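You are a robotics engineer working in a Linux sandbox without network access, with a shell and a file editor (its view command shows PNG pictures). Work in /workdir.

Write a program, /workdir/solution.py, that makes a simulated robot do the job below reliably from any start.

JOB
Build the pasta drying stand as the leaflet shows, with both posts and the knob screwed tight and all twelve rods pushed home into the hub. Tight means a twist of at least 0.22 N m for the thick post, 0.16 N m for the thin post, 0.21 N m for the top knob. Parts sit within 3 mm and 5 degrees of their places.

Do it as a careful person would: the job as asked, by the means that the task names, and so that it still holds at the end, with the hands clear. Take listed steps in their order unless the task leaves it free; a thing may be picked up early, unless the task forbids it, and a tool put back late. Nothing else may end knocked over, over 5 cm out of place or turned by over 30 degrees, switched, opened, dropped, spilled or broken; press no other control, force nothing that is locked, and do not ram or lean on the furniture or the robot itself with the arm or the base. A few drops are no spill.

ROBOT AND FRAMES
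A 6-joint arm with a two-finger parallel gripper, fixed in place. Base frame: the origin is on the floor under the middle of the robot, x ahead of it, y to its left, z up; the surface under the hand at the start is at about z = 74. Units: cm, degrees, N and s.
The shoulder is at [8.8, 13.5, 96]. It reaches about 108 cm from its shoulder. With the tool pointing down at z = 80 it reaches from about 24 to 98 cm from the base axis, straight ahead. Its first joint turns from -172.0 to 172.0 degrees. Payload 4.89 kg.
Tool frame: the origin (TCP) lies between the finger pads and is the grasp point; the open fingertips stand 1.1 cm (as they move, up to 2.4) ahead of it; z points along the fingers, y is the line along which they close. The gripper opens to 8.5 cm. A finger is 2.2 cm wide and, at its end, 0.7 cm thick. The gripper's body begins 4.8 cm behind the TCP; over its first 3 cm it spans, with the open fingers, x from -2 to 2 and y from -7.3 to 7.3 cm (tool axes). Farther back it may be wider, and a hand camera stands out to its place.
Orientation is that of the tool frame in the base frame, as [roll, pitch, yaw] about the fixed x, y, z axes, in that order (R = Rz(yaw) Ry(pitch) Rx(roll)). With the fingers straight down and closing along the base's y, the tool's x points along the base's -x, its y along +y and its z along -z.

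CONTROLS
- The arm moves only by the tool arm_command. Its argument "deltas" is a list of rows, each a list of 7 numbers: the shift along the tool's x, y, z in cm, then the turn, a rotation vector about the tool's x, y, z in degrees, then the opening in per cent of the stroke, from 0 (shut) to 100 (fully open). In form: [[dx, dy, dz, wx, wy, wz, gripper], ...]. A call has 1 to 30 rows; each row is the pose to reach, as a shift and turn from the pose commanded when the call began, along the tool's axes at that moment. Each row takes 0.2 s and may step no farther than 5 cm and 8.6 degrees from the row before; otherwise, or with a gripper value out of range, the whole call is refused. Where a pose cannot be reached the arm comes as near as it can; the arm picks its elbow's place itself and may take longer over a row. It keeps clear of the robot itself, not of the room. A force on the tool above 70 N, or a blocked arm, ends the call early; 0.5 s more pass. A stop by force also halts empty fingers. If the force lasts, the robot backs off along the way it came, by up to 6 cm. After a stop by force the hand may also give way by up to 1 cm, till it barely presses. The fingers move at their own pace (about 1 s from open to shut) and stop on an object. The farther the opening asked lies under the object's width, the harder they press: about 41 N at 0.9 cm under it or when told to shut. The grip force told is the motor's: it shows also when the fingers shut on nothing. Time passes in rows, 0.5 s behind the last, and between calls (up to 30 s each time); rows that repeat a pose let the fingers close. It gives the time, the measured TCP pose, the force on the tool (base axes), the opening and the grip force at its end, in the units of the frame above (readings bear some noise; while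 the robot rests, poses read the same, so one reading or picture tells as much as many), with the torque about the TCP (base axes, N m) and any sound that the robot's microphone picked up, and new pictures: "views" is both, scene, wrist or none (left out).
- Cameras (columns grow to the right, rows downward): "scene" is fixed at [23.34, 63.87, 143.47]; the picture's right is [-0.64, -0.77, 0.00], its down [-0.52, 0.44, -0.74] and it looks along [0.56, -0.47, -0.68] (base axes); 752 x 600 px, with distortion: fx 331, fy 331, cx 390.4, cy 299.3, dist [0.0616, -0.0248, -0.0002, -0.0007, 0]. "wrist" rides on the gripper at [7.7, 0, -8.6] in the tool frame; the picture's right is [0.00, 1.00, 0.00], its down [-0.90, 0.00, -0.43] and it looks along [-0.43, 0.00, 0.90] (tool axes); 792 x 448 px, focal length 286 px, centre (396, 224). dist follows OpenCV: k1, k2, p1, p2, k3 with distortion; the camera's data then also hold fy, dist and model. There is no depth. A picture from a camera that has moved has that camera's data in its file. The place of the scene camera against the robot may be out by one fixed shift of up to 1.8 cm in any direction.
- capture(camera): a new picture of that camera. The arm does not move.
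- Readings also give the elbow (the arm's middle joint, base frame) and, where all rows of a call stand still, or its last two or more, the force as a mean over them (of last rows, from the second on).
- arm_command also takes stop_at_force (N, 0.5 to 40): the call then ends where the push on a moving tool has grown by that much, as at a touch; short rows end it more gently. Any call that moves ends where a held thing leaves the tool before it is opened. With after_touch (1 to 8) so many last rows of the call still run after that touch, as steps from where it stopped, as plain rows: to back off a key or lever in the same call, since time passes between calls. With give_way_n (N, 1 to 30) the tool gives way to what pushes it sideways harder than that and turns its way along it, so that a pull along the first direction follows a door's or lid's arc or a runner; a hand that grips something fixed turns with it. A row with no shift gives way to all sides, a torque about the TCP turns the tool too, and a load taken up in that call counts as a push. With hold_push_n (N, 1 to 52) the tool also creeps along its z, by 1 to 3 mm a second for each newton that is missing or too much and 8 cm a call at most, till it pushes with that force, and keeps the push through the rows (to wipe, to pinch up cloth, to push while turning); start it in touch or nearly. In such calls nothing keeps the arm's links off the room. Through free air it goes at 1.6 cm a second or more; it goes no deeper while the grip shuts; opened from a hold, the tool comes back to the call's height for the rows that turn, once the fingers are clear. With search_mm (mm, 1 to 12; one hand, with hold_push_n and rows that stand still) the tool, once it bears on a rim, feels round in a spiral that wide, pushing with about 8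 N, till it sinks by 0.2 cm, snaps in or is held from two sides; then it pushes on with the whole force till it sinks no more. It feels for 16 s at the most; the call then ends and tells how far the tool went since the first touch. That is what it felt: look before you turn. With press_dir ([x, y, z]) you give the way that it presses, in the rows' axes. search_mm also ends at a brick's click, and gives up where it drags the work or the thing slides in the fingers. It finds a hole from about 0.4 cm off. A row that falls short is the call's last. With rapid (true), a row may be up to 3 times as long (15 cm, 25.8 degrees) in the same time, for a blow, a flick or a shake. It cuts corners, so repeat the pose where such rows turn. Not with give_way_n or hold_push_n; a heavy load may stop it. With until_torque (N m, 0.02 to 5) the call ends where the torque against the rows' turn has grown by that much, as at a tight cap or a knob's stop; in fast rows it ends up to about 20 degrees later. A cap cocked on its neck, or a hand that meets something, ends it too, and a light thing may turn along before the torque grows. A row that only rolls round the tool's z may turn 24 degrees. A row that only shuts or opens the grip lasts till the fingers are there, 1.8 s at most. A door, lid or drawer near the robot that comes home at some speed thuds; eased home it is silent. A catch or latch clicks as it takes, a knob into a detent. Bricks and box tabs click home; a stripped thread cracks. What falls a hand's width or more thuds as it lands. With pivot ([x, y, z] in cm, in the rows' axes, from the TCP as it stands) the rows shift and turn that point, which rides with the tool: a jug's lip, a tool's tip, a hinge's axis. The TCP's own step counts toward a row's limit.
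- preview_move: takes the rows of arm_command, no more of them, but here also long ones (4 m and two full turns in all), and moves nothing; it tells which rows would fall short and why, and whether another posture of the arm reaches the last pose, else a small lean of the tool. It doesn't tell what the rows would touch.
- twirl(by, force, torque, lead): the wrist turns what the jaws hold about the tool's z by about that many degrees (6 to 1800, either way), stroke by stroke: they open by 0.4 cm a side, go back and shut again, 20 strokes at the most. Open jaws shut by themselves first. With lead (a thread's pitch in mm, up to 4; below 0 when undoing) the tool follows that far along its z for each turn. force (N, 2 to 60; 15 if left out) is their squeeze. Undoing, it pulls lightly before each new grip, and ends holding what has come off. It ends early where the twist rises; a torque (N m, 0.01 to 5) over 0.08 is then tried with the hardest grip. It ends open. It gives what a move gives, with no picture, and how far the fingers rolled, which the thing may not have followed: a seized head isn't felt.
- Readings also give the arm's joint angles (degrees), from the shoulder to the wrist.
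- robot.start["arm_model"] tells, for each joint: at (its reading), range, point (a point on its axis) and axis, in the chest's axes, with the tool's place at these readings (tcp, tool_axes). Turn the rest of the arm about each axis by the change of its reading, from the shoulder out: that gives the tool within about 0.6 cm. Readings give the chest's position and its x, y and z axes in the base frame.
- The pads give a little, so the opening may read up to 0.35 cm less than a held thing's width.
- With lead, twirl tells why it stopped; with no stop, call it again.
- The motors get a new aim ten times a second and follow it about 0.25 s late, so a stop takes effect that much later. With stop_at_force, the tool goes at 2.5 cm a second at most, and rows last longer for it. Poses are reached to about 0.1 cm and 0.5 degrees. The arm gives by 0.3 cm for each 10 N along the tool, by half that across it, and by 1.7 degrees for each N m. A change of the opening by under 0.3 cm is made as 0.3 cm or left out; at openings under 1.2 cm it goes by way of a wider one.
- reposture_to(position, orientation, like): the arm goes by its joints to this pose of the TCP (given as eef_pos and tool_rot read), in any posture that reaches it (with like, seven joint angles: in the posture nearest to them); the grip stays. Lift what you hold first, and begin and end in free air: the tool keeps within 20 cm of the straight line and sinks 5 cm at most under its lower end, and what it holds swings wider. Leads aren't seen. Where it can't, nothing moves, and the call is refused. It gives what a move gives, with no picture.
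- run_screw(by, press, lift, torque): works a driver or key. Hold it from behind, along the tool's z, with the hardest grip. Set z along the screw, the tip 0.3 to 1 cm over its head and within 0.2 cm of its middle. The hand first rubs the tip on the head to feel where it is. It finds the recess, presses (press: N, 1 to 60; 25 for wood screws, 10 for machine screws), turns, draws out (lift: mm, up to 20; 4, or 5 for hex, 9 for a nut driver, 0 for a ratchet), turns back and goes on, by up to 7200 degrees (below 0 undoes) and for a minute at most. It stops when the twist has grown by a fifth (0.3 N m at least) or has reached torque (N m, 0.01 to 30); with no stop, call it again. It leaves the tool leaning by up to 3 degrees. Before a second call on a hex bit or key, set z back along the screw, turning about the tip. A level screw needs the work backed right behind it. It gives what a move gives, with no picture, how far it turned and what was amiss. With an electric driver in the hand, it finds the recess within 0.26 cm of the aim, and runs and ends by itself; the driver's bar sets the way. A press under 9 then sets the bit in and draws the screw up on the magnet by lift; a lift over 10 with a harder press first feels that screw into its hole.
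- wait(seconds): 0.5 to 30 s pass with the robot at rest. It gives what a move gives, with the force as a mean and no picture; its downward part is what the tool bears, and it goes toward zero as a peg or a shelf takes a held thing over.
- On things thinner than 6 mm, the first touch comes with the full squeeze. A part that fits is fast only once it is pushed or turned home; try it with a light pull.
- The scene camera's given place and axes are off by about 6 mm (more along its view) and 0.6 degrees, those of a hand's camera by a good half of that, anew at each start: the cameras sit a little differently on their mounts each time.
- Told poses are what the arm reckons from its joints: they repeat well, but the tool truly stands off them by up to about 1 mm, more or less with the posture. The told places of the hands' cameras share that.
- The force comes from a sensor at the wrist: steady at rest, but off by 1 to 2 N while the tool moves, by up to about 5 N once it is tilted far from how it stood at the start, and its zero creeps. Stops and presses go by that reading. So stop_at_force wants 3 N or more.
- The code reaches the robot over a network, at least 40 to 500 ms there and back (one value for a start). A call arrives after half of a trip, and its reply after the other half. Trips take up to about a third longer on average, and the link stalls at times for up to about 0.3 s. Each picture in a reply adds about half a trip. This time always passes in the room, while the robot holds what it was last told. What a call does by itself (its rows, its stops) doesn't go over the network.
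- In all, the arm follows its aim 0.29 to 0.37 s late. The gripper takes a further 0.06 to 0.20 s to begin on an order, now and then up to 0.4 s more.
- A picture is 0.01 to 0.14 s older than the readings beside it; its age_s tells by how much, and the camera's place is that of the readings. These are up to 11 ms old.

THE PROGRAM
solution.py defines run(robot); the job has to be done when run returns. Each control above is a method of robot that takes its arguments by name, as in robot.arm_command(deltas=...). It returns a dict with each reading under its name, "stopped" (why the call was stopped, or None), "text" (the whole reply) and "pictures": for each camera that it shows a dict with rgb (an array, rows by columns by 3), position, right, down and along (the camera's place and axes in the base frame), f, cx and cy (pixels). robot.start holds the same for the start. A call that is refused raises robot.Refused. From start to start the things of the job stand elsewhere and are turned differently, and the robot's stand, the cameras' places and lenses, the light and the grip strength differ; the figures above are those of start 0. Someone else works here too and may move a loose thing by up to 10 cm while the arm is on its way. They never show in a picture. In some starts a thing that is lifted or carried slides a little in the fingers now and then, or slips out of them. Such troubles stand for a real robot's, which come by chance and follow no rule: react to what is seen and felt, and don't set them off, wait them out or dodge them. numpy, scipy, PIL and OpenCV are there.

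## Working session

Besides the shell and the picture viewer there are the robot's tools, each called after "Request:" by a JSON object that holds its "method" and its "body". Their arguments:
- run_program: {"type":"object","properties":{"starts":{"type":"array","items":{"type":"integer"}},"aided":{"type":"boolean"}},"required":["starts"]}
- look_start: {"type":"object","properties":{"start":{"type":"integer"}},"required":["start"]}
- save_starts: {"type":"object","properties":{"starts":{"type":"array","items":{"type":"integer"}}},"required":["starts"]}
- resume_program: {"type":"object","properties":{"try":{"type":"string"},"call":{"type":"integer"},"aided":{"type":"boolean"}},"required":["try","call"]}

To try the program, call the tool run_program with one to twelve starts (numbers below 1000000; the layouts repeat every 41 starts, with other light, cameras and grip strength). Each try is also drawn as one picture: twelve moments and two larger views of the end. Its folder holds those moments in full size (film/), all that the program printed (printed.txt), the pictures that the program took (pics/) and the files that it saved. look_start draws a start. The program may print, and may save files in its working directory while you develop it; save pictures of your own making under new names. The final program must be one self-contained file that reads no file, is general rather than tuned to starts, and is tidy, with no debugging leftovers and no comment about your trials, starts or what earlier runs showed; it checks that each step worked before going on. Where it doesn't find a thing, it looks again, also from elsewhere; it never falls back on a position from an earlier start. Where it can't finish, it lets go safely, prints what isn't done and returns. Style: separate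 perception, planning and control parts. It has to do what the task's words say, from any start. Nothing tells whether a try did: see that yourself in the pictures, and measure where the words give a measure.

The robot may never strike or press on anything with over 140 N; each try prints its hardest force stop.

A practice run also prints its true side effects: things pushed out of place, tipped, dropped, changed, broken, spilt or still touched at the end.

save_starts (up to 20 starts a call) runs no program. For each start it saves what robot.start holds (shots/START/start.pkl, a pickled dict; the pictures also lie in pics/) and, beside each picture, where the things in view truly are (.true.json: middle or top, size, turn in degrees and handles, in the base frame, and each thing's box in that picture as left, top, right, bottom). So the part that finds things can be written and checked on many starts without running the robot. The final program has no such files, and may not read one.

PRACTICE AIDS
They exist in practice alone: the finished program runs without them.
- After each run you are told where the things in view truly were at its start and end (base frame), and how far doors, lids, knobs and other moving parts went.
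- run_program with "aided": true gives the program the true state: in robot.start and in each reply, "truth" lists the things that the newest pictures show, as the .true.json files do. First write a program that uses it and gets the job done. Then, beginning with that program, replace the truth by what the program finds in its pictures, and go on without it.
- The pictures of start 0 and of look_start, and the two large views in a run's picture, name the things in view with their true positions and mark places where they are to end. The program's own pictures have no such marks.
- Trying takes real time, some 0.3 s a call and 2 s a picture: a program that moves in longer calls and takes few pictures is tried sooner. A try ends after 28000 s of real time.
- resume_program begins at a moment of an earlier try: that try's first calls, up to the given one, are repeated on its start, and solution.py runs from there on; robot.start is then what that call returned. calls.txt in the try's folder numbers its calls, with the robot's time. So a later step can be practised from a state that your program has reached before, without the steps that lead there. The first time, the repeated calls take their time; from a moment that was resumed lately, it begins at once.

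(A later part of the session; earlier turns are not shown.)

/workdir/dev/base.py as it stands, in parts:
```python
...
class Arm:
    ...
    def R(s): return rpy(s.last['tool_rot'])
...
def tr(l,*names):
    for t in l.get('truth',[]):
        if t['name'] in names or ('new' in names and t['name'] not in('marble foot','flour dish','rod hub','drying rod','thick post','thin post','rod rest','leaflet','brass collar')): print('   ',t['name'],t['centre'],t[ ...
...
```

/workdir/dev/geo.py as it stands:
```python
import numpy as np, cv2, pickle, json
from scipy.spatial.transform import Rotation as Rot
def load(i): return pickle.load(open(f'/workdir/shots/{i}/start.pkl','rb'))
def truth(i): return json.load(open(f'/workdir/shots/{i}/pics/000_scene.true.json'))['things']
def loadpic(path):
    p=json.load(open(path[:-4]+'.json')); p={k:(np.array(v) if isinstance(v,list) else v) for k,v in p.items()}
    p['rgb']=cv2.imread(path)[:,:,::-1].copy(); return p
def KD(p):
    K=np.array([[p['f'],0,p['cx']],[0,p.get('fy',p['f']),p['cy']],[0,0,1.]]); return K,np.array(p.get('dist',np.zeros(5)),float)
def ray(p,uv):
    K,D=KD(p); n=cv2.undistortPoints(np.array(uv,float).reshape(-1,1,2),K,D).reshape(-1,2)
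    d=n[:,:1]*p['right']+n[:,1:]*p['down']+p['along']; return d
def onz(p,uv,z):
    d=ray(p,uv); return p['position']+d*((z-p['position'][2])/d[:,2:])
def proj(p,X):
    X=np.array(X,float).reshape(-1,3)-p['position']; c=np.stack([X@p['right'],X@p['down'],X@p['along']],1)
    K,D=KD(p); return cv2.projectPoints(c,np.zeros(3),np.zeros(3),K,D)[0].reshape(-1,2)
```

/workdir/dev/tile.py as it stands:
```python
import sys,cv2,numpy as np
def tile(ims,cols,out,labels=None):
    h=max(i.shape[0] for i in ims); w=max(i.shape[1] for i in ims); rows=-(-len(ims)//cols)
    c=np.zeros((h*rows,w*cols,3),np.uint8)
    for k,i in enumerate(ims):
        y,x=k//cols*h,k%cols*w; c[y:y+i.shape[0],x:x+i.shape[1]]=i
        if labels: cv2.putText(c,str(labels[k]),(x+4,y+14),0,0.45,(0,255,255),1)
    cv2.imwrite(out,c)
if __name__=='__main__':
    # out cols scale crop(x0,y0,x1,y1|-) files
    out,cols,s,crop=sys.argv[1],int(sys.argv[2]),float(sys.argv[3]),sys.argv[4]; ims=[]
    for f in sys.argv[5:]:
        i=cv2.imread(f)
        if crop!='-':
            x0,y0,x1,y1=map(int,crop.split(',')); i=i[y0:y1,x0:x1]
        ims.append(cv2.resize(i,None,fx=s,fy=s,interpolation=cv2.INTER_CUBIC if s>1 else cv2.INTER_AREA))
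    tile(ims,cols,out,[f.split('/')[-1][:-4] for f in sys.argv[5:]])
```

View /workdir/dev/a.png

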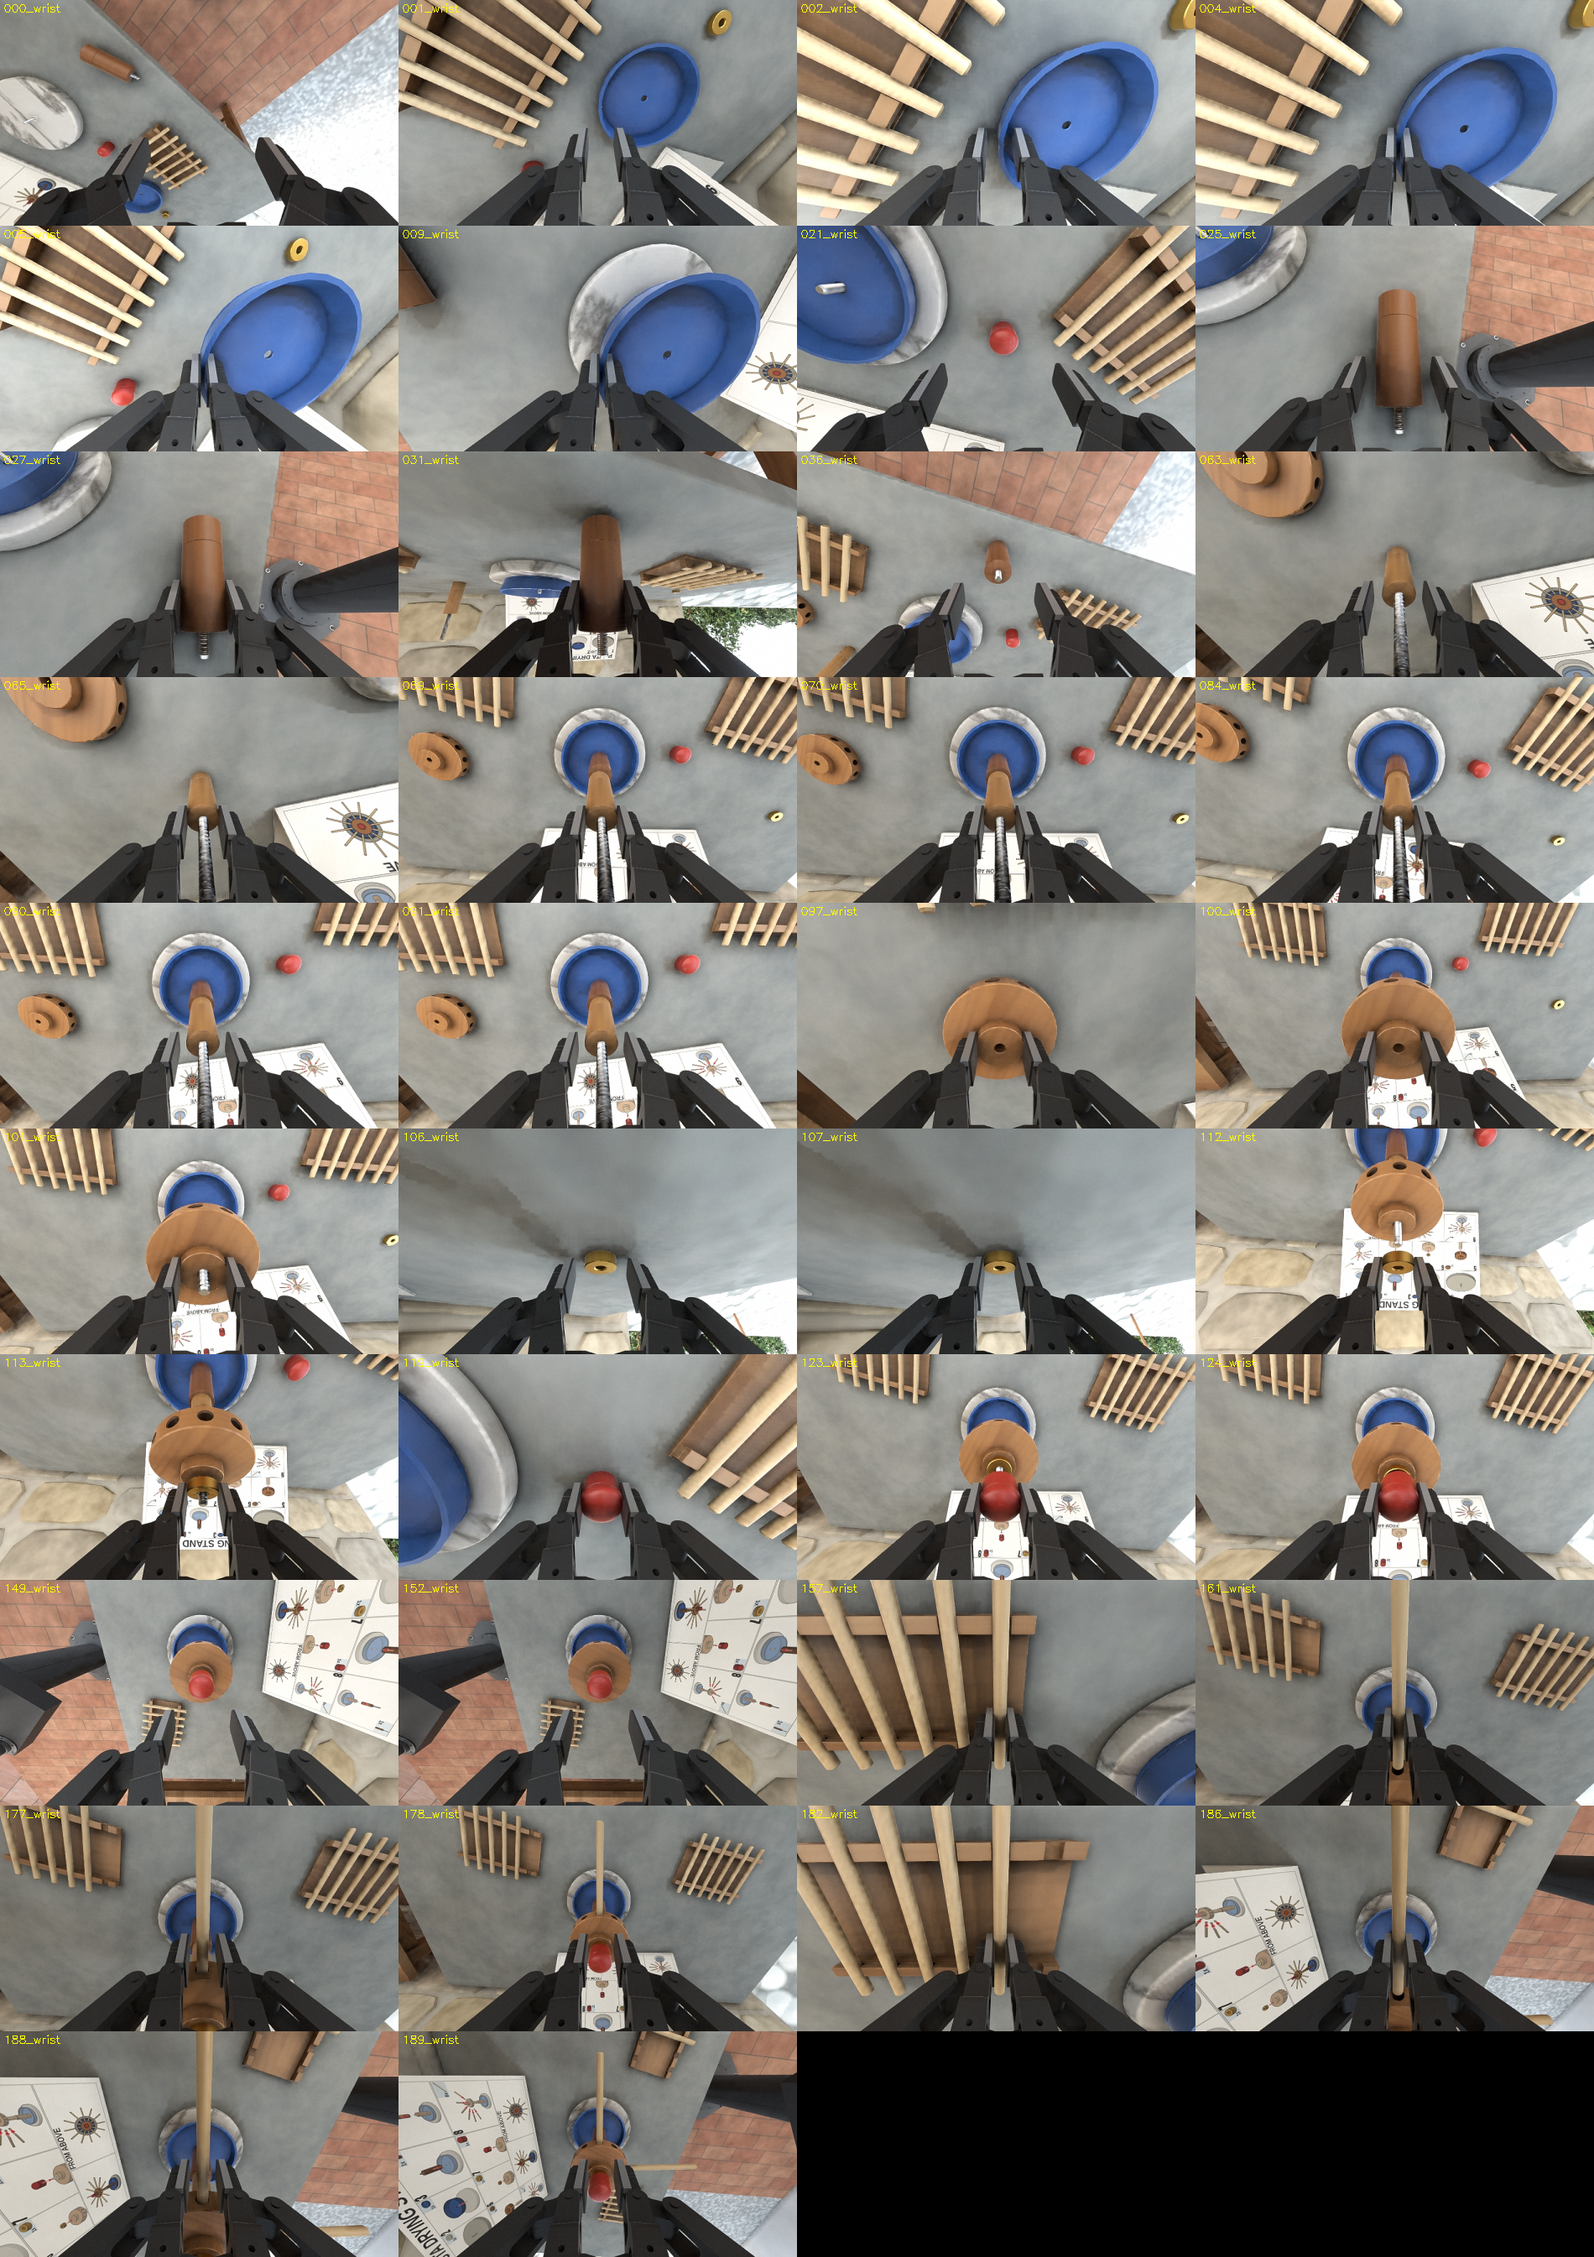

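```bash
mkdir -p /workdir/src; cd /workdir/src
cat > 00_head.py <<'E'
"""Builds the pasta drying stand with one arm and its wrist camera.

Sections: geometry, parts, perception, planning, control, job.
Units are cm, degrees, N and N m; places are in the robot's base frame.
"""
from dataclasses import dataclass, replace
from itertools import product

import cv2
import numpy as np
from scipy.ndimage import gaussian_filter1d, map_coordinates
from scipy.spatial.transform import Rotation

# =============================================================================
# Geometry
# =============================================================================

X, Y, Z = np.eye(3)
norm = np.linalg.norm


def unit(v):
    return v / np.maximum(norm(v, axis=-1, keepdims=True), 1e-9)


def dot(a, b):
    return np.sum(a * b, axis=-1)


def flat(v):
    """The horizontal part of a vector."""
    return v * [1, 1, 0]


def heading(degrees):
    """Horizontal unit vectors at the given azimuths."""
    a = np.radians(degrees)
    return np.stack([np.cos(a), np.sin(a), np.zeros_like(a)], axis=-1)


def azimuth(v):
    return np.degrees(np.arctan2(v[..., 1], v[..., 0]))


def wrap(degrees):
    return (degrees + 180) % 360 - 180


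def angle(a, b):
    return np.degrees(np.arccos(np.clip(dot(unit(a), unit(b)), -1, 1)))


def turn(vector):
    """Rotation matrix of a rotation vector in degrees."""
    return Rotation.from_rotvec(np.asarray(vector, float), degrees=True).as_matrix()


def turn_vector(matrix):
    return Rotation.from_matrix(matrix).as_rotvec(degrees=True)


def swing(a, b):
    """The smallest rotation that takes direction a to direction b."""
    return turn(unit(np.cross(a, b)) * angle(a, b))


def across(axis):
    """Two unit vectors at right angles to an axis and to each other."""
    u = unit(np.cross(axis, np.where(abs(axis[..., 2:]) < 0.9, Z, X)))
    return u, np.cross(axis, u)


@dataclass(frozen=True, eq=False)
class Pose:
    p: np.ndarray
    R: np.ndarray

    def __matmul__(self, other):
        return Pose(self.world(other.p), self.R @ other.R)

    def world(self, points):
        return points @ self.R.T + self.p

    def local(self, points):
        return (points - self.p) @ self.R

    def inverse(self):
        return Pose(-self.p @ self.R, self.R.T)

    def shifted(self, by):
        return Pose(self.p + by, self.R)


def pointing_down(yaw, lean=0.0):
    """Tool orientation whose -x heads along yaw, the fingers leaning that way by lean."""
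    return turn(Z * yaw) @ turn(-Y * lean) @ np.diag([-1.0, 1.0, -1.0])


E
cat > /workdir/dev/fing.py <<'E'
import sys; sys.path.insert(0,'/workdir/dev')
exec(open('/workdir/src/00_head.py').read())
from geo import loadpic
from fit0 import corr
from tile import tile
import glob
def boxes(w):
    h=w/2; tip=2.4-1.3*(w/8.5)**2.5
    half=[((-1.15,1.15),(h-0.05,h+0.8),(tip-3.9,tip)),
          ((-1.15,1.15),(h+0.6,h+1.5),(tip-3.9,tip-1.9)),
          ((-2.0,2.0),(max(h-0.9,0.4),h+3.3),(tip-6.0,tip-3.9))]
    B=half+[(x,(-y[1],-y[0]),z) for x,y,z in half]+[((-2,2),(-7.3,7.3),(-9,-4.8))]
    return np.array(B)
M=np.array([-0.255,0.1,0.65,-0.05,0,0.0])
a=unit(np.array([-0.4323,0,0.9018])); CR=np.stack([Y,np.cross(a,Y),a],1); cam=Pose(np.array([7.7,0,-8.6]),CR)@Pose(M[:3],turn(M[3:]))
ims=[]
for f,w in (('008_start4/pics/021',8.5),('014_start4/pics/097',3.69),('006_start4/pics/001',2.2),('017_start4/pics/161',0.96),('006_start4/pics/005',.47),('008_start4/pics/025',5.6)):
    im=cv2.imread(f'/workdir/runs/{f}_wrist.png'); im=(255*(im/255.)**0.6).astype(np.uint8)
    for b in boxes(w):
        c=cam.local(np.array(list(product(*b)))); uv=c[:,:2]/c[:,2:]*285.9+[396,224]
        cv2.polylines(im,[cv2.convexHull(uv.round().astype(np.int32))],True,(0,255,0),1)
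    ims.append(im[200:])
tile(ims,2,'/workdir/dev/a.png')
E
python3 /workdir/dev/fing.py
```

```text
(no output)
```

View /workdir/dev/a.png

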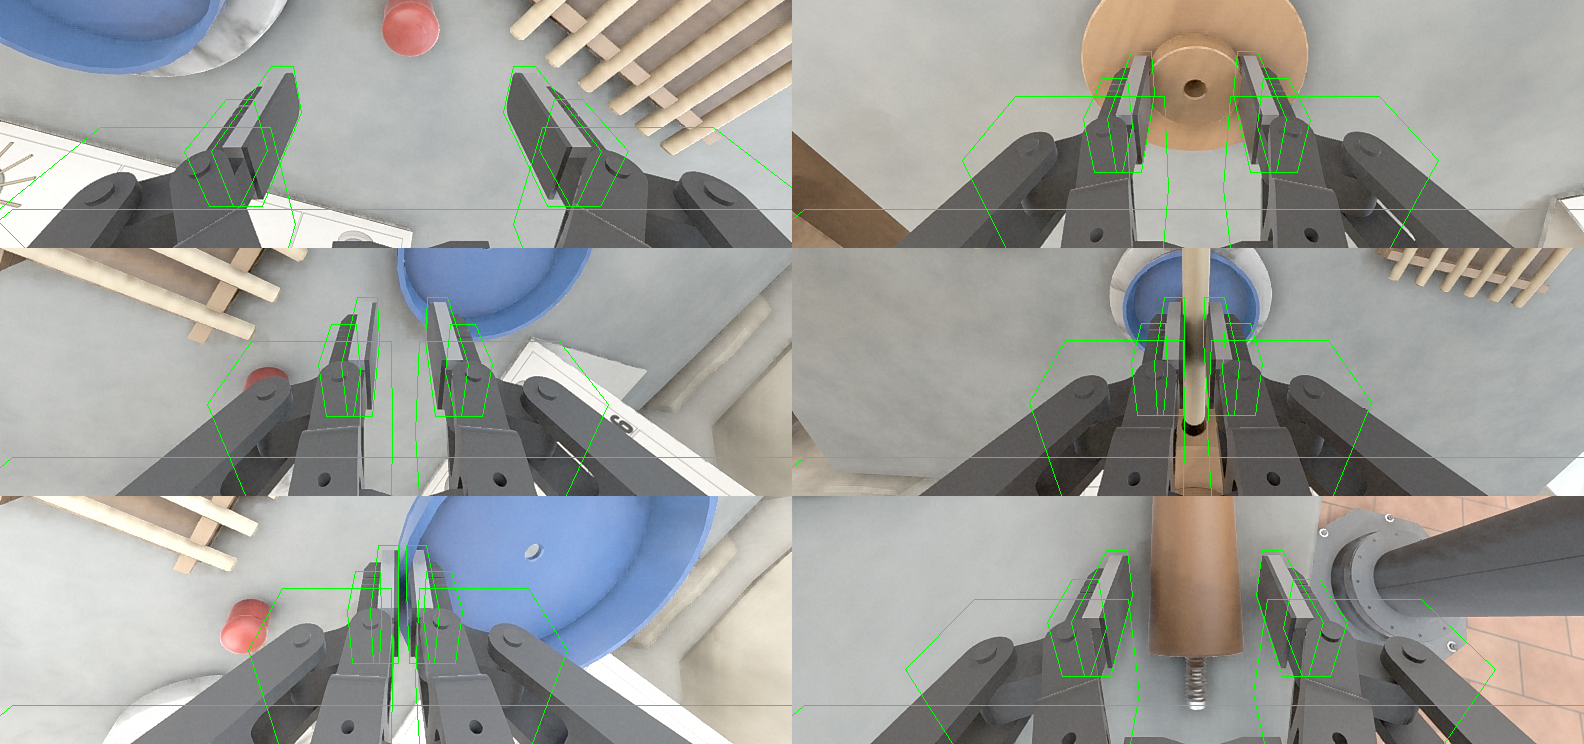

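```bash
cd /workdir/src
cat >> 00_head.py <<'E'
@dataclass(frozen=True, eq=False)
class Solid:
    """A box, or a cylinder about its own z, given by its middle and half sizes."""
    pose: Pose
    half: np.ndarray
    round: bool = False

    def distance(self, points):
        q = abs(self.pose.local(points))
        if self.round:
            q = np.stack([np.hypot(q[..., 0], q[..., 1]), q[..., 2]], axis=-1) - self.half[1:]
        else:
            q = q - self.half
        return norm(np.maximum(q, 0), axis=-1) + np.minimum(q.max(axis=-1), 0)

    def hides(self, eye, points):
        """Whether the line of sight from the eye to each point passes through the solid."""
        start = self.pose.local(eye)
        way = self.pose.local(points) - start + 1e-9
        half = self.half - 0.04
        ends = np.stack([(-half - start) / way, (half - start) / way])
        enter, leave = ends.min(axis=0).max(axis=-1), ends.max(axis=0).min(axis=-1)
        if self.round:
            a, b = dot(way[..., :2], way[..., :2]), way[..., :2] @ start[:2]
            root = np.sqrt(np.maximum(b * b - a * (start[:2] @ start[:2] - half[0] ** 2), 0))
            enter, leave = np.maximum(enter, (-b - root) / a), np.minimum(leave, (root - b) / a)
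        return np.maximum(enter, 0) < np.minimum(leave, 1)


def box(frame, x, y, z):
    """A box spanning the given ranges in a frame."""
    spans = np.array([x, y, z], float)
    return Solid(Pose(frame.world(spans.mean(axis=1)), frame.R), abs(np.diff(spans)[:, 0]) / 2)


def upright(place, yaw=0.0):
    return Pose(np.asarray(place, float), turn(Z * yaw))


E
cat > 10_parts.py <<'E'
# =============================================================================
# Parts
# =============================================================================

TABLE = 74.0
STUD_RADIUS = 0.4


@dataclass(frozen=True, eq=False)
class Part:
    """A turned part. Heights count from its bottom face along its axis."""
    name: str
    colour: str
    lumps: tuple          # convex profiles of (height, radius), the main body first
    seat: float = 0.0     # where the next part rests on it
    stud: float = 0.0     # where its stud ends
    hole: tuple = ()      # (height, radius) of a bore seen from above
    twist: float = 0.0    # the torque at which it counts as tight

    @property
    def length(self):
        return self.lumps[0][-1][0]

    @property
    def radius(self):
        return max(r for _, r in self.lumps[0])


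FOOT = Part("marble foot", "white", (((0, 9.5), (2.0, 9.5), (2.2, 9.3)),), seat=2.2, stud=4.4)
DISH = Part("flour dish", "blue", (((0, 6.95), (2.4, 7.47)),), seat=0.4, hole=(0.4, 0.46))
THICK = Part("thick post", "wood", (((0, 1.8), (9.0, 1.8)),), seat=9.0, stud=10.8, twist=0.22)
THIN = Part("thin post", "wood", (((0, 1.4), (8.5, 1.4)),), seat=8.5, stud=14.7, twist=0.16)
HUB = Part("rod hub", "wood", (((0, 4.93), (2.4, 4.93)), ((2.4, 2.0), (3.6, 2.0))),
           seat=3.6, hole=(3.6, 0.45))
COLLAR = Part("brass collar", "brass", (((0, 1.4), (1.0, 1.4)),), seat=1.0)
KNOB = Part("top knob", "red", (((0, 1.6), (2.6, 1.65), (3.1, 1.35), (3.4, 0.8)),), twist=0.21)
ROD = Part("drying rod", "beige", (((0, 0.5), (15.0, 0.5)),))
STACK = (FOOT, DISH, THICK, THIN, HUB, COLLAR, KNOB)

RODS = 12
REST_HEIGHT = 2.1        # a rod's axis over the table while it lies in its rest
HOLE_HEIGHT = 1.2        # the hub's side holes over its bottom face
HOLE_BOTTOM = 2.6        # their inner ends from the hub's axis
LEAFLET_WIDTH, LEAFLET_SLANT, LEAFLET_LEAN, LEAFLET_DEPTH = 42.0, 30.6, 30.0, 19.3


def level(part):
    """The height of a part's bottom face in the finished stand."""
    return TABLE + sum(p.seat for p in STACK[:STACK.index(part)])


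@dataclass(frozen=True, eq=False)
class Thing:
    """A part at a place: the middle of its bottom face and the direction of its axis."""
    part: Part
    base: np.ndarray
    axis: np.ndarray

    @staticmethod
    def about(part, centre, axis):
        return Thing(part, centre - axis * part.length / 2, axis)

    @property
    def centre(self):
        return self.at(self.part.length / 2)

    @property
    def frame(self):
        return Pose(self.base, np.column_stack([*across(self.axis), self.axis]))

    @property
    def lying(self):
        return abs(self.axis[2]) < 0.6

    def at(self, height):
        return self.base + self.axis * height

    def moved(self, pose):
        return Thing(self.part, pose.world(self.base), pose.R @ self.axis)

    def reversed(self):
        return Thing.about(self.part, self.centre, -self.axis)

    def solids(self):
        spans = [(lump[0][0], lump[-1][0], max(r for _, r in lump)) for lump in self.part.lumps]
        if self.part.stud:
            spans.append((self.part.length, self.part.stud, STUD_RADIUS))
        R = self.frame.R
        return [Solid(Pose(self.at((low + high) / 2), R), np.array([r, r, (high - low) / 2]), True)
                for low, high, r in spans]


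def fingertip(opening):
    """How far the fingertips stand ahead of the TCP."""
    return 2.4 - 1.3 * (opening / 8.5) ** 2.5


def finger_boxes(opening):
    """Spans (x, y, z) in the tool frame of the pads, the fingers' backs and their links."""
    y, tip = opening / 2, fingertip(opening)
    side = [((-1.12, 1.12), (y, y + 0.75), (tip - 3.9, tip)),
            ((-1.12, 1.12), (y + 0.6, y + 1.5), (tip - 5.0, tip - 1.9)),
            ((-1.6, 1.6), (y + 0.1, min(y + 4.7, 7.3)), (tip - 8.5, tip - 4.6))]
    return side + [(x, (-far, -near), z) for x, (near, far), z in side]


def leaflet_solids(frame):
    """The sheet and its back leg; the frame lies on the sheet's lower edge, x pointing back."""
    width = (-LEAFLET_WIDTH / 2, LEAFLET_WIDTH / 2)
    sheet = frame @ Pose(np.zeros(3), turn(Y * LEAFLET_LEAN))
    ridge = frame.local(sheet.world(Z * LEAFLET_SLANT))
    return [box(sheet, (0, 3), width, (0, LEAFLET_SLANT - 0.5)),
            box(frame, (ridge[0] - 0.5, LEAFLET_DEPTH), width, (0, ridge[2]))]


E
cat > 20_perception.py <<'E'
# =============================================================================
# Perception
# =============================================================================

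# Mean and spread of (log brightness, log red/green, log blue/green), all against the table top.
COLOURS = {
    "table": ((-0.10, 0.00, 0.00), (0.22, 0.03, 0.04)),
    "white": ((0.45, 0.035, -0.01), (0.16, 0.03, 0.04)),
    "dark": ((-1.00, 0.04, -0.02), (0.30, 0.06, 0.06)),
    "tile": ((0.00, 0.26, -0.11), (0.30, 0.05, 0.04)),
    "blue": ((-0.30, -0.27, 0.44), (0.35, 0.10, 0.13)),
    "red": ((-0.35, 0.80, -0.07), (0.40, 0.20, 0.08)),
    "brass": ((-0.30, 0.26, -0.62), (0.50, 0.08, 0.15)),
    "wood": ((-0.35, 0.32, -0.32), (0.35, 0.06, 0.08)),
    "beige": ((0.18, 0.16, -0.23), (0.24, 0.035, 0.055)),
}

# How far a thing may be from where it is expected: shifts in cm, then turns in degrees.
ON_TABLE = np.array([3, 3, 0.02, 0.1, 0.1, 20])
ANYHOW = np.array([3, 3, 1, 10, 10, 10])
MOUNT_SLACK = np.array([0.4, 0.4, 0.6, 0.4, 0.4, 0.4])


def small_motion(x):
    return Pose(x[:3], turn(x[3:]))


class Camera:
    """What all wrist pictures share: the mount's error and the light's colour on the table."""

    def __init__(self):
        self.error = np.zeros(6)
        self.tint = None

    def table_colour(self, tones):
        """The table's tone in one picture, taken from its smooth, grey areas."""
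        smooth = cv2.GaussianBlur(tones[..., 0], (0, 0), 1.5)
        rough = cv2.blur(abs(cv2.Laplacian(smooth, -1)), (15, 15))
        calm = tones[:250:2, ::2][rough[:250:2, ::2] < 0.008]
        tint = np.zeros(2) if self.tint is None else self.tint
        grey = calm
        for width in (0.2, 0.08, 0.04) if self.tint is None else (0.04,):
            near = calm[abs(calm[:, 1:] - tint).max(axis=1) < width]
            if len(near) > 500:
                grey, tint = near, np.median(near[:, 1:], axis=0)
        if len(grey) == 0:
            grey = tones.reshape(-1, 3)
        return np.array([np.percentile(grey[:, 0], 45), *(tint if self.tint is None else self.tint)])


class View:
    """One wrist picture, with where it was taken from."""

    def __init__(self, picture, tool, opening, camera):
        self.camera, self.tool = camera, tool
        self.told = Pose(np.array(picture["position"], float),
                         np.column_stack([picture[k] for k in ("right", "down", "along")]))
        self.focal, self.middle = picture["f"], np.array([picture["cx"], picture["cy"]])
        rgb = cv2.GaussianBlur(np.asarray(picture["rgb"], np.float32), (0, 0), 0.7)
        self.size = np.array(rgb.shape[1::-1])
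        mix = np.array([[1 / 3, 1, 0], [1 / 3, -1, -1], [1 / 3, 0, 1]], np.float32)
        self.tones = np.log(rgb + 6) @ mix
        self.table = camera.table_colour(self.tones)
        self.signal = rgb @ (mix * [1, 1.5, 1.5]).astype(np.float32) / float(np.exp(self.table[0]))
        self.hand = [box(tool, *spans) for spans in finger_boxes(opening)]
        self.hand.append(box(tool, (-2, 2), (-7.3, 7.3), (-9, -5.4)))
        self._shares = None

    @property
    def pose(self):
        return self.told @ small_motion(self.camera.error)

    def project(self, points):
        q = self.pose.local(points)
        return self.middle + self.focal * q[..., :2] / np.maximum(q[..., 2:], 0.01)

    def sees(self, points, solids=()):
        pixels, eye = self.project(points), self.pose.p
        seen = np.all((pixels > 2) & (pixels < self.size - 3), axis=-1)
        for solid in (*self.hand, *solids):
            seen[seen] = ~solid.hides(eye, points[seen])
        return seen

    def share(self, colour):
        """For each pixel, the belief that it has this colour."""
        if self._shares is None:
            tones = self.tones - self.table.astype(np.float32)
            weights = {name: (1 + (((tones - np.float32(mean)) / np.float32(spread)) ** 2).sum(axis=2) / 8)
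                       ** -5.5 / float(np.prod(spread)) for name, (mean, spread) in COLOURS.items()}
            total = sum(weights.values())
            self._shares = {name: (255 * w / total).astype(np.uint8) for name, w in weights.items()}
        return self._shares[colour]

    def colour_at(self, colour, points):
        u, v = np.moveaxis(np.clip(np.rint(self.project(points)), 0, self.size - 1).astype(int), -1, 0)
        return self.share(colour)[v, u] / 255


def sample(image, pixels):
    return map_coordinates(image, [pixels[..., 1], pixels[..., 0]], np.float32, order=1, mode="nearest")


# ---- finding things by colour and shape -------------------------------------

def grid(middle, reach, step):
    """Points on the table within a distance of a place."""
    ticks = np.arange(-reach, reach + step / 2, step)
    offsets = np.stack([*np.meshgrid(ticks, ticks), np.zeros((len(ticks),) * 2)], axis=-1).reshape(-1, 3)
    return flat(middle) + Z * TABLE + offsets[norm(offsets, axis=1) <= reach]


def colour_seen(views, colour, points, solids=()):
    """The mean belief in a colour at points, over the views that see them; 0 if none does."""
    total, count = np.zeros((2, *points.shape[:-1]))
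    for view in views:
        seen = view.sees(points, solids)
        total += seen * view.colour_at(colour, points)
        count += seen
    return total / np.maximum(count, 1)


def contrast(views, colour, probes, solids):
    """How much more of a colour each candidate has just inside its outline than just outside."""
    total = weight = 0
    for view in views:
        inner, outer = probes(view.pose.p)
        seen = view.sees(inner, solids) & view.sees(outer, solids)
        gain = seen * (view.colour_at(colour, inner) - view.colour_at(colour, outer))
        trust = seen.mean(axis=-1) ** 3
        total = total + trust * gain.sum(axis=-1) / np.maximum(seen.sum(axis=-1), 1)
        weight = weight + trust
    return total / np.maximum(weight, 0.5)


def cylinder_outline(eye, centres, axes, length, radius, sides):
    """Points round the outlines of many cylinders as seen from an eye."""
    sight = centres - eye
    side = unit(np.cross(axes, sight))
    front = np.cross(side, axes) * -np.sign(dot(axes, sight) + 1e-9)[:, None]
    arc = np.radians([30, 70, 110, 150])
    flank = np.linspace(-0.8, 0.8, sides)
    around = np.concatenate([arc, -arc, np.zeros(sides), np.full(sides, np.pi)])[:, None]
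    along = np.concatenate([np.ones(4), -np.ones(4), flank, flank])[:, None]
    return (centres[:, None] + axes[:, None] * along * length / 2
            + radius * (side[:, None] * np.cos(around) + front[:, None] * np.sin(around)))


def candidates(views, part, area, height, lying, solids=(), most=1):
    """The likeliest places of a part whose middle is at a height over the area, with their scores."""
    centres = area + Z * height
    probe = X * (0 if lying else 0.65 * part.radius)
    centres = centres[colour_seen(views, part.colour, centres + probe, solids) > 0.3]
    ways = heading(np.arange(0, 180, min(15, 50 * part.radius / part.length))) if lying else Z[None]
    centres, axes = np.repeat(centres, len(ways), axis=0), np.tile(ways, (len(centres), 1))
    for sign in (1, -1):
        ends = centres + sign * 0.4 * part.length * axes - probe
        keep = colour_seen(views, part.colour, ends, solids) > 0.3
        centres, axes = centres[keep], axes[keep]
    gap, sides = np.clip(0.25 * part.radius, 0.3, 0.8), int(part.length / 2) + 1

    def probes(eye):
        return [cylinder_outline(eye, centres, axes, part.length + 2 * grow, part.radius + grow, sides)
                for grow in (-gap, gap)]

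    scores = contrast(views, part.colour, probes, solids) if len(centres) else np.zeros(0)
    found = []
    while len(found) < most and np.any(scores > 0.3):
        best = scores.argmax()
        found.append((scores[best], Thing.about(part, centres[best], axes[best])))
        scores[found[-1][1].solids()[0].distance(centres) < 0.4] = 0
    return found


def find_leaflet(views, area):
    """The frame on the leaflet's lower edge, or None."""
    slope = np.array([np.sin(np.radians(LEAFLET_LEAN)), 0, np.cos(np.radians(LEAFLET_LEAN))])
    spots = area[colour_seen(views, "white", area + Z * 0.5) > 0.3]
    yaws = np.arange(0, 360, 2.0)
    spots, backs = np.repeat(spots, len(yaws), axis=0), np.tile(heading(yaws), (len(spots), 1))

    def on_sheet(sideways, up):
        return (spots[:, None] + np.cross(Z, backs)[:, None] * np.array(sideways)[:, None]
                + (backs * slope[0] + Z * slope[2])[:, None] * np.array(up)[:, None])

    for sideways, up, colour in ((19, 0.8, "white"), (-19, 0.8, "white"), (0, -2.5, "table")):
        keep = colour_seen(views, colour, on_sheet([sideways], [up])[:, 0]) > 0.3
        spots, backs = spots[keep], backs[keep]
    if len(spots) == 0:
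        return None
    edge, rise = np.linspace(-19, 19, 9), np.linspace(2, LEAFLET_SLANT - 3, 6)

    def border(grow):
        flank = np.full(6, LEAFLET_WIDTH / 2 + grow)
        return on_sheet([*edge, *flank, *-flank], [*np.full(9, -grow), *rise, *rise])

    scores = contrast(views, "white", lambda eye: (border(-0.6), border(0.8)), ())
    best = scores.argmax()
    return upright(spots[best], azimuth(backs[best])) if scores[best] > 0.4 else None


# ---- measuring things by their edges ----------------------------------------

def outline(view, thing):
    """Points on a thing's visible outline and bore, with their outward normals in the picture."""
    frame, solids, pieces = thing.frame, thing.solids(), []
    circle = heading(np.arange(0, 360, 7.5))
    for i, lump in enumerate(thing.part.lumps):
        rings = np.vstack([circle * r + Z * h for h, r in lump])
        pieces.append((rings, 1, solids[:i] + solids[i + 1:len(thing.part.lumps)]))
    if thing.part.hole:
        pieces.append((circle * thing.part.hole[1] + Z * thing.part.hole[0], -1, []))
    points, normals = [np.zeros((0, 3))], [np.zeros((0, 2))]
    for rings, outward, own in pieces:
        rings = frame.world(rings)
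        rings = rings[view.pose.local(rings)[:, 2] > 1]
        if len(rings) < 3:
            continue
        pixels = view.project(rings)
        hull = cv2.convexHull(pixels.astype(np.float32), returnPoints=False)[:, 0]
        hull = np.append(hull, hull[0])
        steps = np.diff(pixels[hull], axis=0)
        run = np.append(0, np.cumsum(norm(steps, axis=1)))
        marks = np.linspace(0, run[-1], int(np.clip(run[-1] / 3, 12, 150)), endpoint=False)
        spots = np.column_stack([np.interp(marks, run, c) for c in rings[hull].T])
        along = unit(steps[np.searchsorted(run, marks, "right") - 1])
        seen = view.sees(spots, own)
        points.append(spots[seen])
        normals.append(outward * along[seen, ::-1] * [1, -1])
    return np.vstack(points), np.vstack(normals)


@dataclass
class Edges:
    """Where a picture shows edges near a thing's outline."""
    points: np.ndarray     # on the outline
    slopes: np.ndarray     # pixels along the normal for each cm that a point moves
    offsets: np.ndarray    # pixels from the outline to the edge
    weights: np.ndarray

    def rows(self, frame):
        """How the outline's offsets change with a small motion in a frame."""
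        twist = np.radians(np.cross(self.points - frame.p, self.slopes))
        return np.hstack([self.slopes @ frame.R, twist @ frame.R])

    def support(self):
        """The share of the outline that lies on an edge of the right colour."""
        near = abs(self.offsets) < np.maximum(1.2, 0.09 * norm(self.slopes, axis=1))
        return float(np.sum(near & (self.weights > 0.25)) / max(len(near), 12))


def find_edges(view, thing, reach, solids=()):
    """Looks across the outline, up to reach cm to either side, for the part's edge."""
    points, normals = outline(view, thing)
    seen = view.sees(points, solids)
    points, normals = points[seen], normals[seen]
    pose, pixels = view.pose, view.project(points)
    scale = view.focal / pose.local(points)[:, 2:]
    slopes = scale * np.column_stack([normals, -dot(normals, pixels - view.middle) / view.focal]) @ pose.R.T
    width = np.maximum(reach * scale, 2.0)
    span = np.ceil(width.max(initial=0)) + 4
    steps = np.arange(-span, span + 0.25, 0.5)
    lines = pixels[:, None] + normals[:, None] * steps[:, None]
    profiles = np.stack([sample(view.signal[..., c], lines) for c in range(3)], axis=-1)
    change = 2 * norm(gaussian_filter1d(profiles, 1.4, axis=1, order=1), axis=-1)
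    own = gaussian_filter1d(sample(view.share(thing.part.colour), lines) / 255, 1.5, axis=1)
    inside, outside = np.roll(own, 5, axis=1), np.roll(own, -5, axis=1)
    merit = np.minimum(change / 0.05, 1) * (0.4 * inside + 0.6 * np.maximum(inside - outside, 0) + 0.05)
    peaks = (change >= np.roll(change, 1, axis=1)) & (change > np.roll(change, -1, axis=1))
    merit *= peaks & (abs(steps) <= width)
    best = np.argmax(merit * np.sqrt(change) * (1 - 0.4 * (steps / width) ** 2), axis=1)
    i, best = np.arange(len(best)), np.clip(best, 1, len(steps) - 2)
    before, peak, after = (change[i, best + k] for k in (-1, 0, 1))
    shift = 0.5 * (after - before) / np.maximum(2 * peak - before - after, 1e-9)
    return Edges(points, slopes, steps[best] + 0.5 * np.clip(shift, -1, 1), merit[i, best])


def robust_step(rows, offsets, weights, x, slack):
    """A least-squares step that discounts stray edges and keeps x within its slack."""
    step = np.zeros(len(x))
    for scale in (8, 4, 2, 1, 0.7, 0.5, 0.5):
        w = weights / (1 + ((offsets - rows @ step) / scale) ** 2) / 2
        step = np.linalg.solve((rows.T * w) @ rows + np.diag(slack ** -2.0),
                               (rows.T * w) @ offsets - x / slack ** 2)
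    return step


def fit(views, thing, slack, solids=(), frame=None, reach=0.8):
    """Moves a thing, within its slack in a frame, onto the pictures' edges. Gives its support too."""
    frame = frame or upright(thing.centre)
    x = np.zeros(6)
    for narrowing in (1, 0.5, 0.25, 0.15, 0.15):
        moved = thing.moved(frame @ small_motion(x) @ frame.inverse())
        found = [find_edges(view, moved, reach * narrowing, solids) for view in views]
        edges = Edges(*(np.concatenate(c) for c in zip(*(vars(e).values() for e in found))))
        pivot = frame.shifted(frame.R @ x[:3])
        x = x + robust_step(edges.rows(pivot), edges.offsets, edges.weights, x, slack)
    return thing.moved(frame @ small_motion(x) @ frame.inverse()), edges.support()


def calibrate(camera, views, things, solids=()):
    """Finds the camera mount's error from upright things seen in several views; refines them too."""
    slack = np.concatenate([MOUNT_SLACK, np.full(2 * len(things), 5.0)])
    for reach in (1.5, 0.8, 0.4, 0.2, 0.15):
        rows, offsets, weights = [], [], []
        for view, (i, thing) in product(views, enumerate(things)):
            edges = find_edges(view, thing, reach, solids)
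            block = np.zeros((len(edges.offsets), len(slack)))
            block[:, :6] = -edges.rows(view.pose)
            block[:, 6 + 2 * i:8 + 2 * i] = edges.slopes[:, :2]
            rows.append(block)
            offsets.append(edges.offsets)
            weights.append(edges.weights)
        x = np.concatenate([camera.error, np.zeros(2 * len(things))])
        step = robust_step(np.vstack(rows), np.concatenate(offsets), np.concatenate(weights), x, slack)
        camera.error = camera.error + step[:6]
        things = [replace(t, base=t.base + [*d, 0]) for t, d in zip(things, step[6:].reshape(-1, 2))]
    return things


E
cat > /workdir/dev/lib.py <<'E'
import glob,json,pickle,sys,time,os
sys.path.insert(0,'/workdir/dev')
for _f in sorted(glob.glob('/workdir/src/[0-9]*.py')): exec(compile(open(_f).read(),_f,'exec'))
from geo import loadpic
from tile import tile
np.set_printoptions(precision=2,suppress=True,linewidth=160)
_a=unit(np.array([-0.4323,0,0.9018])); CAMT=Pose(np.array([7.7,0,-8.6]),np.stack([Y,np.cross(_a,Y),_a],1))
def mkview(f,cam,w=8.5):
    p=loadpic(f); told=Pose(p['position'],np.column_stack([p[k] for k in('right','down','along')]))
    v=View(p,told@CAMT.inverse(),w,cam); v.rgb=p['rgb']; return v
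def draw(v,things,solids=(),box_=None,s=1,reach=0.15):
    im=cv2.resize(v.rgb[...,::-1],None,fx=s,fy=s,interpolation=cv2.INTER_CUBIC)
    for t in things:
        e=find_edges(v,t,reach,solids); near=(abs(e.offsets)<np.maximum(1.2,0.09*norm(e.slopes,axis=1)))&(e.weights>0.25)
        for u,k in zip(v.project(e.points),near):
            x,y=((u+.5)*s).astype(int); im[y:y+1+(s>1),x:x+1+(s>1)]=(0,255,0) if k else (255,0,255)
    if box_ is not None:
        x0,y0,x1,y1=[int(c*s) for c in box_]; im=im[max(y0,0):y1,max(x0,0):x1]
    return im
def crop(v,t,half=100,s=2,things=None,solids=()):
    c=np.clip(v.project(t.centre),half,v.size-half); return draw(v,things or [t],solids,(*(c-half),*(c+half)),s)
E
cat > /workdir/dev/t1.py <<'E'
from lib import *
ims=[]
for s in map(int,sys.argv[1:]):
    t0=time.time(); cam=Camera(); fs=sorted(glob.glob(f'../runs/019_start{s}/pics/*wrist.png'))[1:]
    T=pickle.load(open(f'../runs/019_start{s}/truth.pkl','rb')); tr=lambda n:np.array([t['centre'] for t in T if t['name']==n])
    V=[mkview(f,cam) for f in fs]; cam.tint=np.median([v.table[1:] for v in V],0); V=[mkview(f,cam) for f in fs]
    c=candidates(V[:3],FOOT,grid(X*50,90,1.),1.1,False); print(s,'foot',[(round(a,2),b.base) for a,b in c],round(time.time()-t0,1))
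    foot,=calibrate(cam,V[-3:],[c[0][1]]); print('  cal',cam.error,foot.base[:2]-tr('marble foot')[0,:2])
    foot,=calibrate(cam,V,[foot]); print('  cal',cam.error,foot.base[:2]-tr('marble foot')[0,:2],round(time.time()-t0,1))
    lf=find_leaflet(V[:7],grid(foot.base,50,1.)); print('  leaflet',lf.p,azimuth(lf.R[:,0]),round(time.time()-t0,1)); S=leaflet_solids(lf)
    area=grid(foot.base,70,0.5); area=area[cv2.dilate((colour_seen(V,'table',area)>0.5).astype(np.uint8),None)[:,0]>=0]
    th=[foot]
    for part,h,ly,n in((DISH,1.2,0,2),(HUB,1.2,0,2),(THICK,1.8,1,2),(THICK,4.5,0,1),(THIN,4.25,0,2),(THIN,1.4,1,1),(COLLAR,.5,0,2),(KNOB,1.7,0,2),(ROD,2.1,1,14)):
        c=candidates(V,part,area,h,ly,S,n); out=[]
        for k,(sc,t) in enumerate(c):
            t,sup=fit(V,t,ON_TABLE,S); e=tr(part.name); 
            out.append('%.2f/%.2f'%(sc,sup)+(str(min(e-t.centre,key=norm)[:2]) if len(e) and part is not ROD else '(%.2f)'%min(norm(e-t.centre,axis=1)) if len(e) else str(t.centre)))
            if sc>0.5: th.append(t)
        print('  ',part.name,ly,*out,'t',round(time.time()-t0,1))
    calibrate(cam,V,th[:3],S); print('  cal',cam.error)
    ims+=[draw(V[1],th,S),draw(V[7],th,S)]
tile(ims,2,'a.png')
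E
cd /workdir/dev; python3 t1.py 0 7
```

```text
0 foot [(np.float64(0.68), array([ 53., -20.,  74.]))] 1.2
  cal [0.38 0.22 0.01 0.06 0.24 0.06] [ 0.08 -0.08]
  cal [ 0.44  0.2  -0.    0.    0.06  0.46] [ 0.08 -0.08] 2.0
  leaflet [ 69.78 -46.98  74.  ] -51.99999999999999 3.6
   flour dish 0 0.99/0.90[-0.13  0.12] t 4.3
   rod hub 0 0.93/0.86[0.04 0.1 ] 0.32/0.10[36.53 -3.4 ] t 4.9
   thick post 1 0.93/0.93[ 61.46 -35.91  75.79] 0.48/0.55[ -1.11 -61.59  75.8 ] t 7.5
   thick post 0 0.52/0.46[  1.33 -60.18  78.5 ] t 8.1
   thin post 0 0.70/0.92[ 50.57 -46.    78.25] 0.46/0.40[  2.04 -60.49  78.25] t 8.7
   thin post 1 0.64/0.36[ 62.17 -36.16  75.41] t 12.1
   brass collar 0 0.72/0.72[-0.12  0.12] t 12.4
   top knob 0 0.99/0.95[ 77.85 -25.61  75.7 ] t 12.8
   drying rod 1 0.94/0.94(0.15) 0.94/0.87(0.08) 0.93/0.82(0.08) 0.91/0.81(0.08) 0.90/0.81(0.08) 0.88/0.81(0.16) 0.88/0.86(0.16) 0.87/0.80(0.11) 0.86/0.81(0.20) 0.86/0.83(0.15) 0.83/0.84(0.12) 0.80/0.85(0.17) 0.32/0.66(4.78) t 24.2
  cal [ 0.49  0.18  0.01 -0.02 -0.    0.4 ]
7 foot [(np.float64(0.76), array([ 53., -30.,  74.]))] 1.0
  cal [-0.11  0.01  0.18  0.16  0.01 -0.03] [-0.01  0.16]
  cal [-0.06 -0.08  0.18  0.01 -0.06 -0.1 ] [-0.01  0.15] 1.8
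  leaflet [ 69.89 -49.35  74.  ] -41.99999999999999 4.6
   flour dish 0 1.00/0.92[ 0.02 -0.14] t 5.3
   rod hub 0 0.88/0.86[ 0.06 -0.11] 0.42/0.20[ 52.94 -12.35] t 6.0
   thick post 1 0.91/0.95[ 55.39 -53.79  75.79] 0.46/0.31[ 52.66 -78.95  75.8 ] t 12.5
   thick post 0 0.36/0.33[ 47.06 -49.6   78.5 ] t 13.2
   thin post 0 0.81/0.93[ 47.43 -49.28  78.25] 0.33/0.31[ 53.68 -77.02  78.25] t 14.1
   thin post 1 0.65/0.36[ 55.58 -53.66  75.4 ] t 22.3
   brass collar 0 0.98/0.88[ 0.06 -0.16] t 22.7
   top knob 0 0.95/1.00[103.02   3.14  75.7 ] t 23.0
   drying rod 1 0.95/0.95(0.11) 0.92/0.93(0.14) 0.89/0.95(0.11) 0.87/0.86(0.19) 0.87/0.91(0.09) 0.86/0.85(0.23) 0.86/0.94(0.04) 0.85/0.87(0.15) 0.83/0.85(0.12) 0.83/0.85(0.14) 0.77/0.83(0.14) 0.76/0.90(0.12) 0.30/0.57(51.80) t 35.3
  cal [-0.06 -0.06  0.2   0.06 -0.07 -0.09]
```

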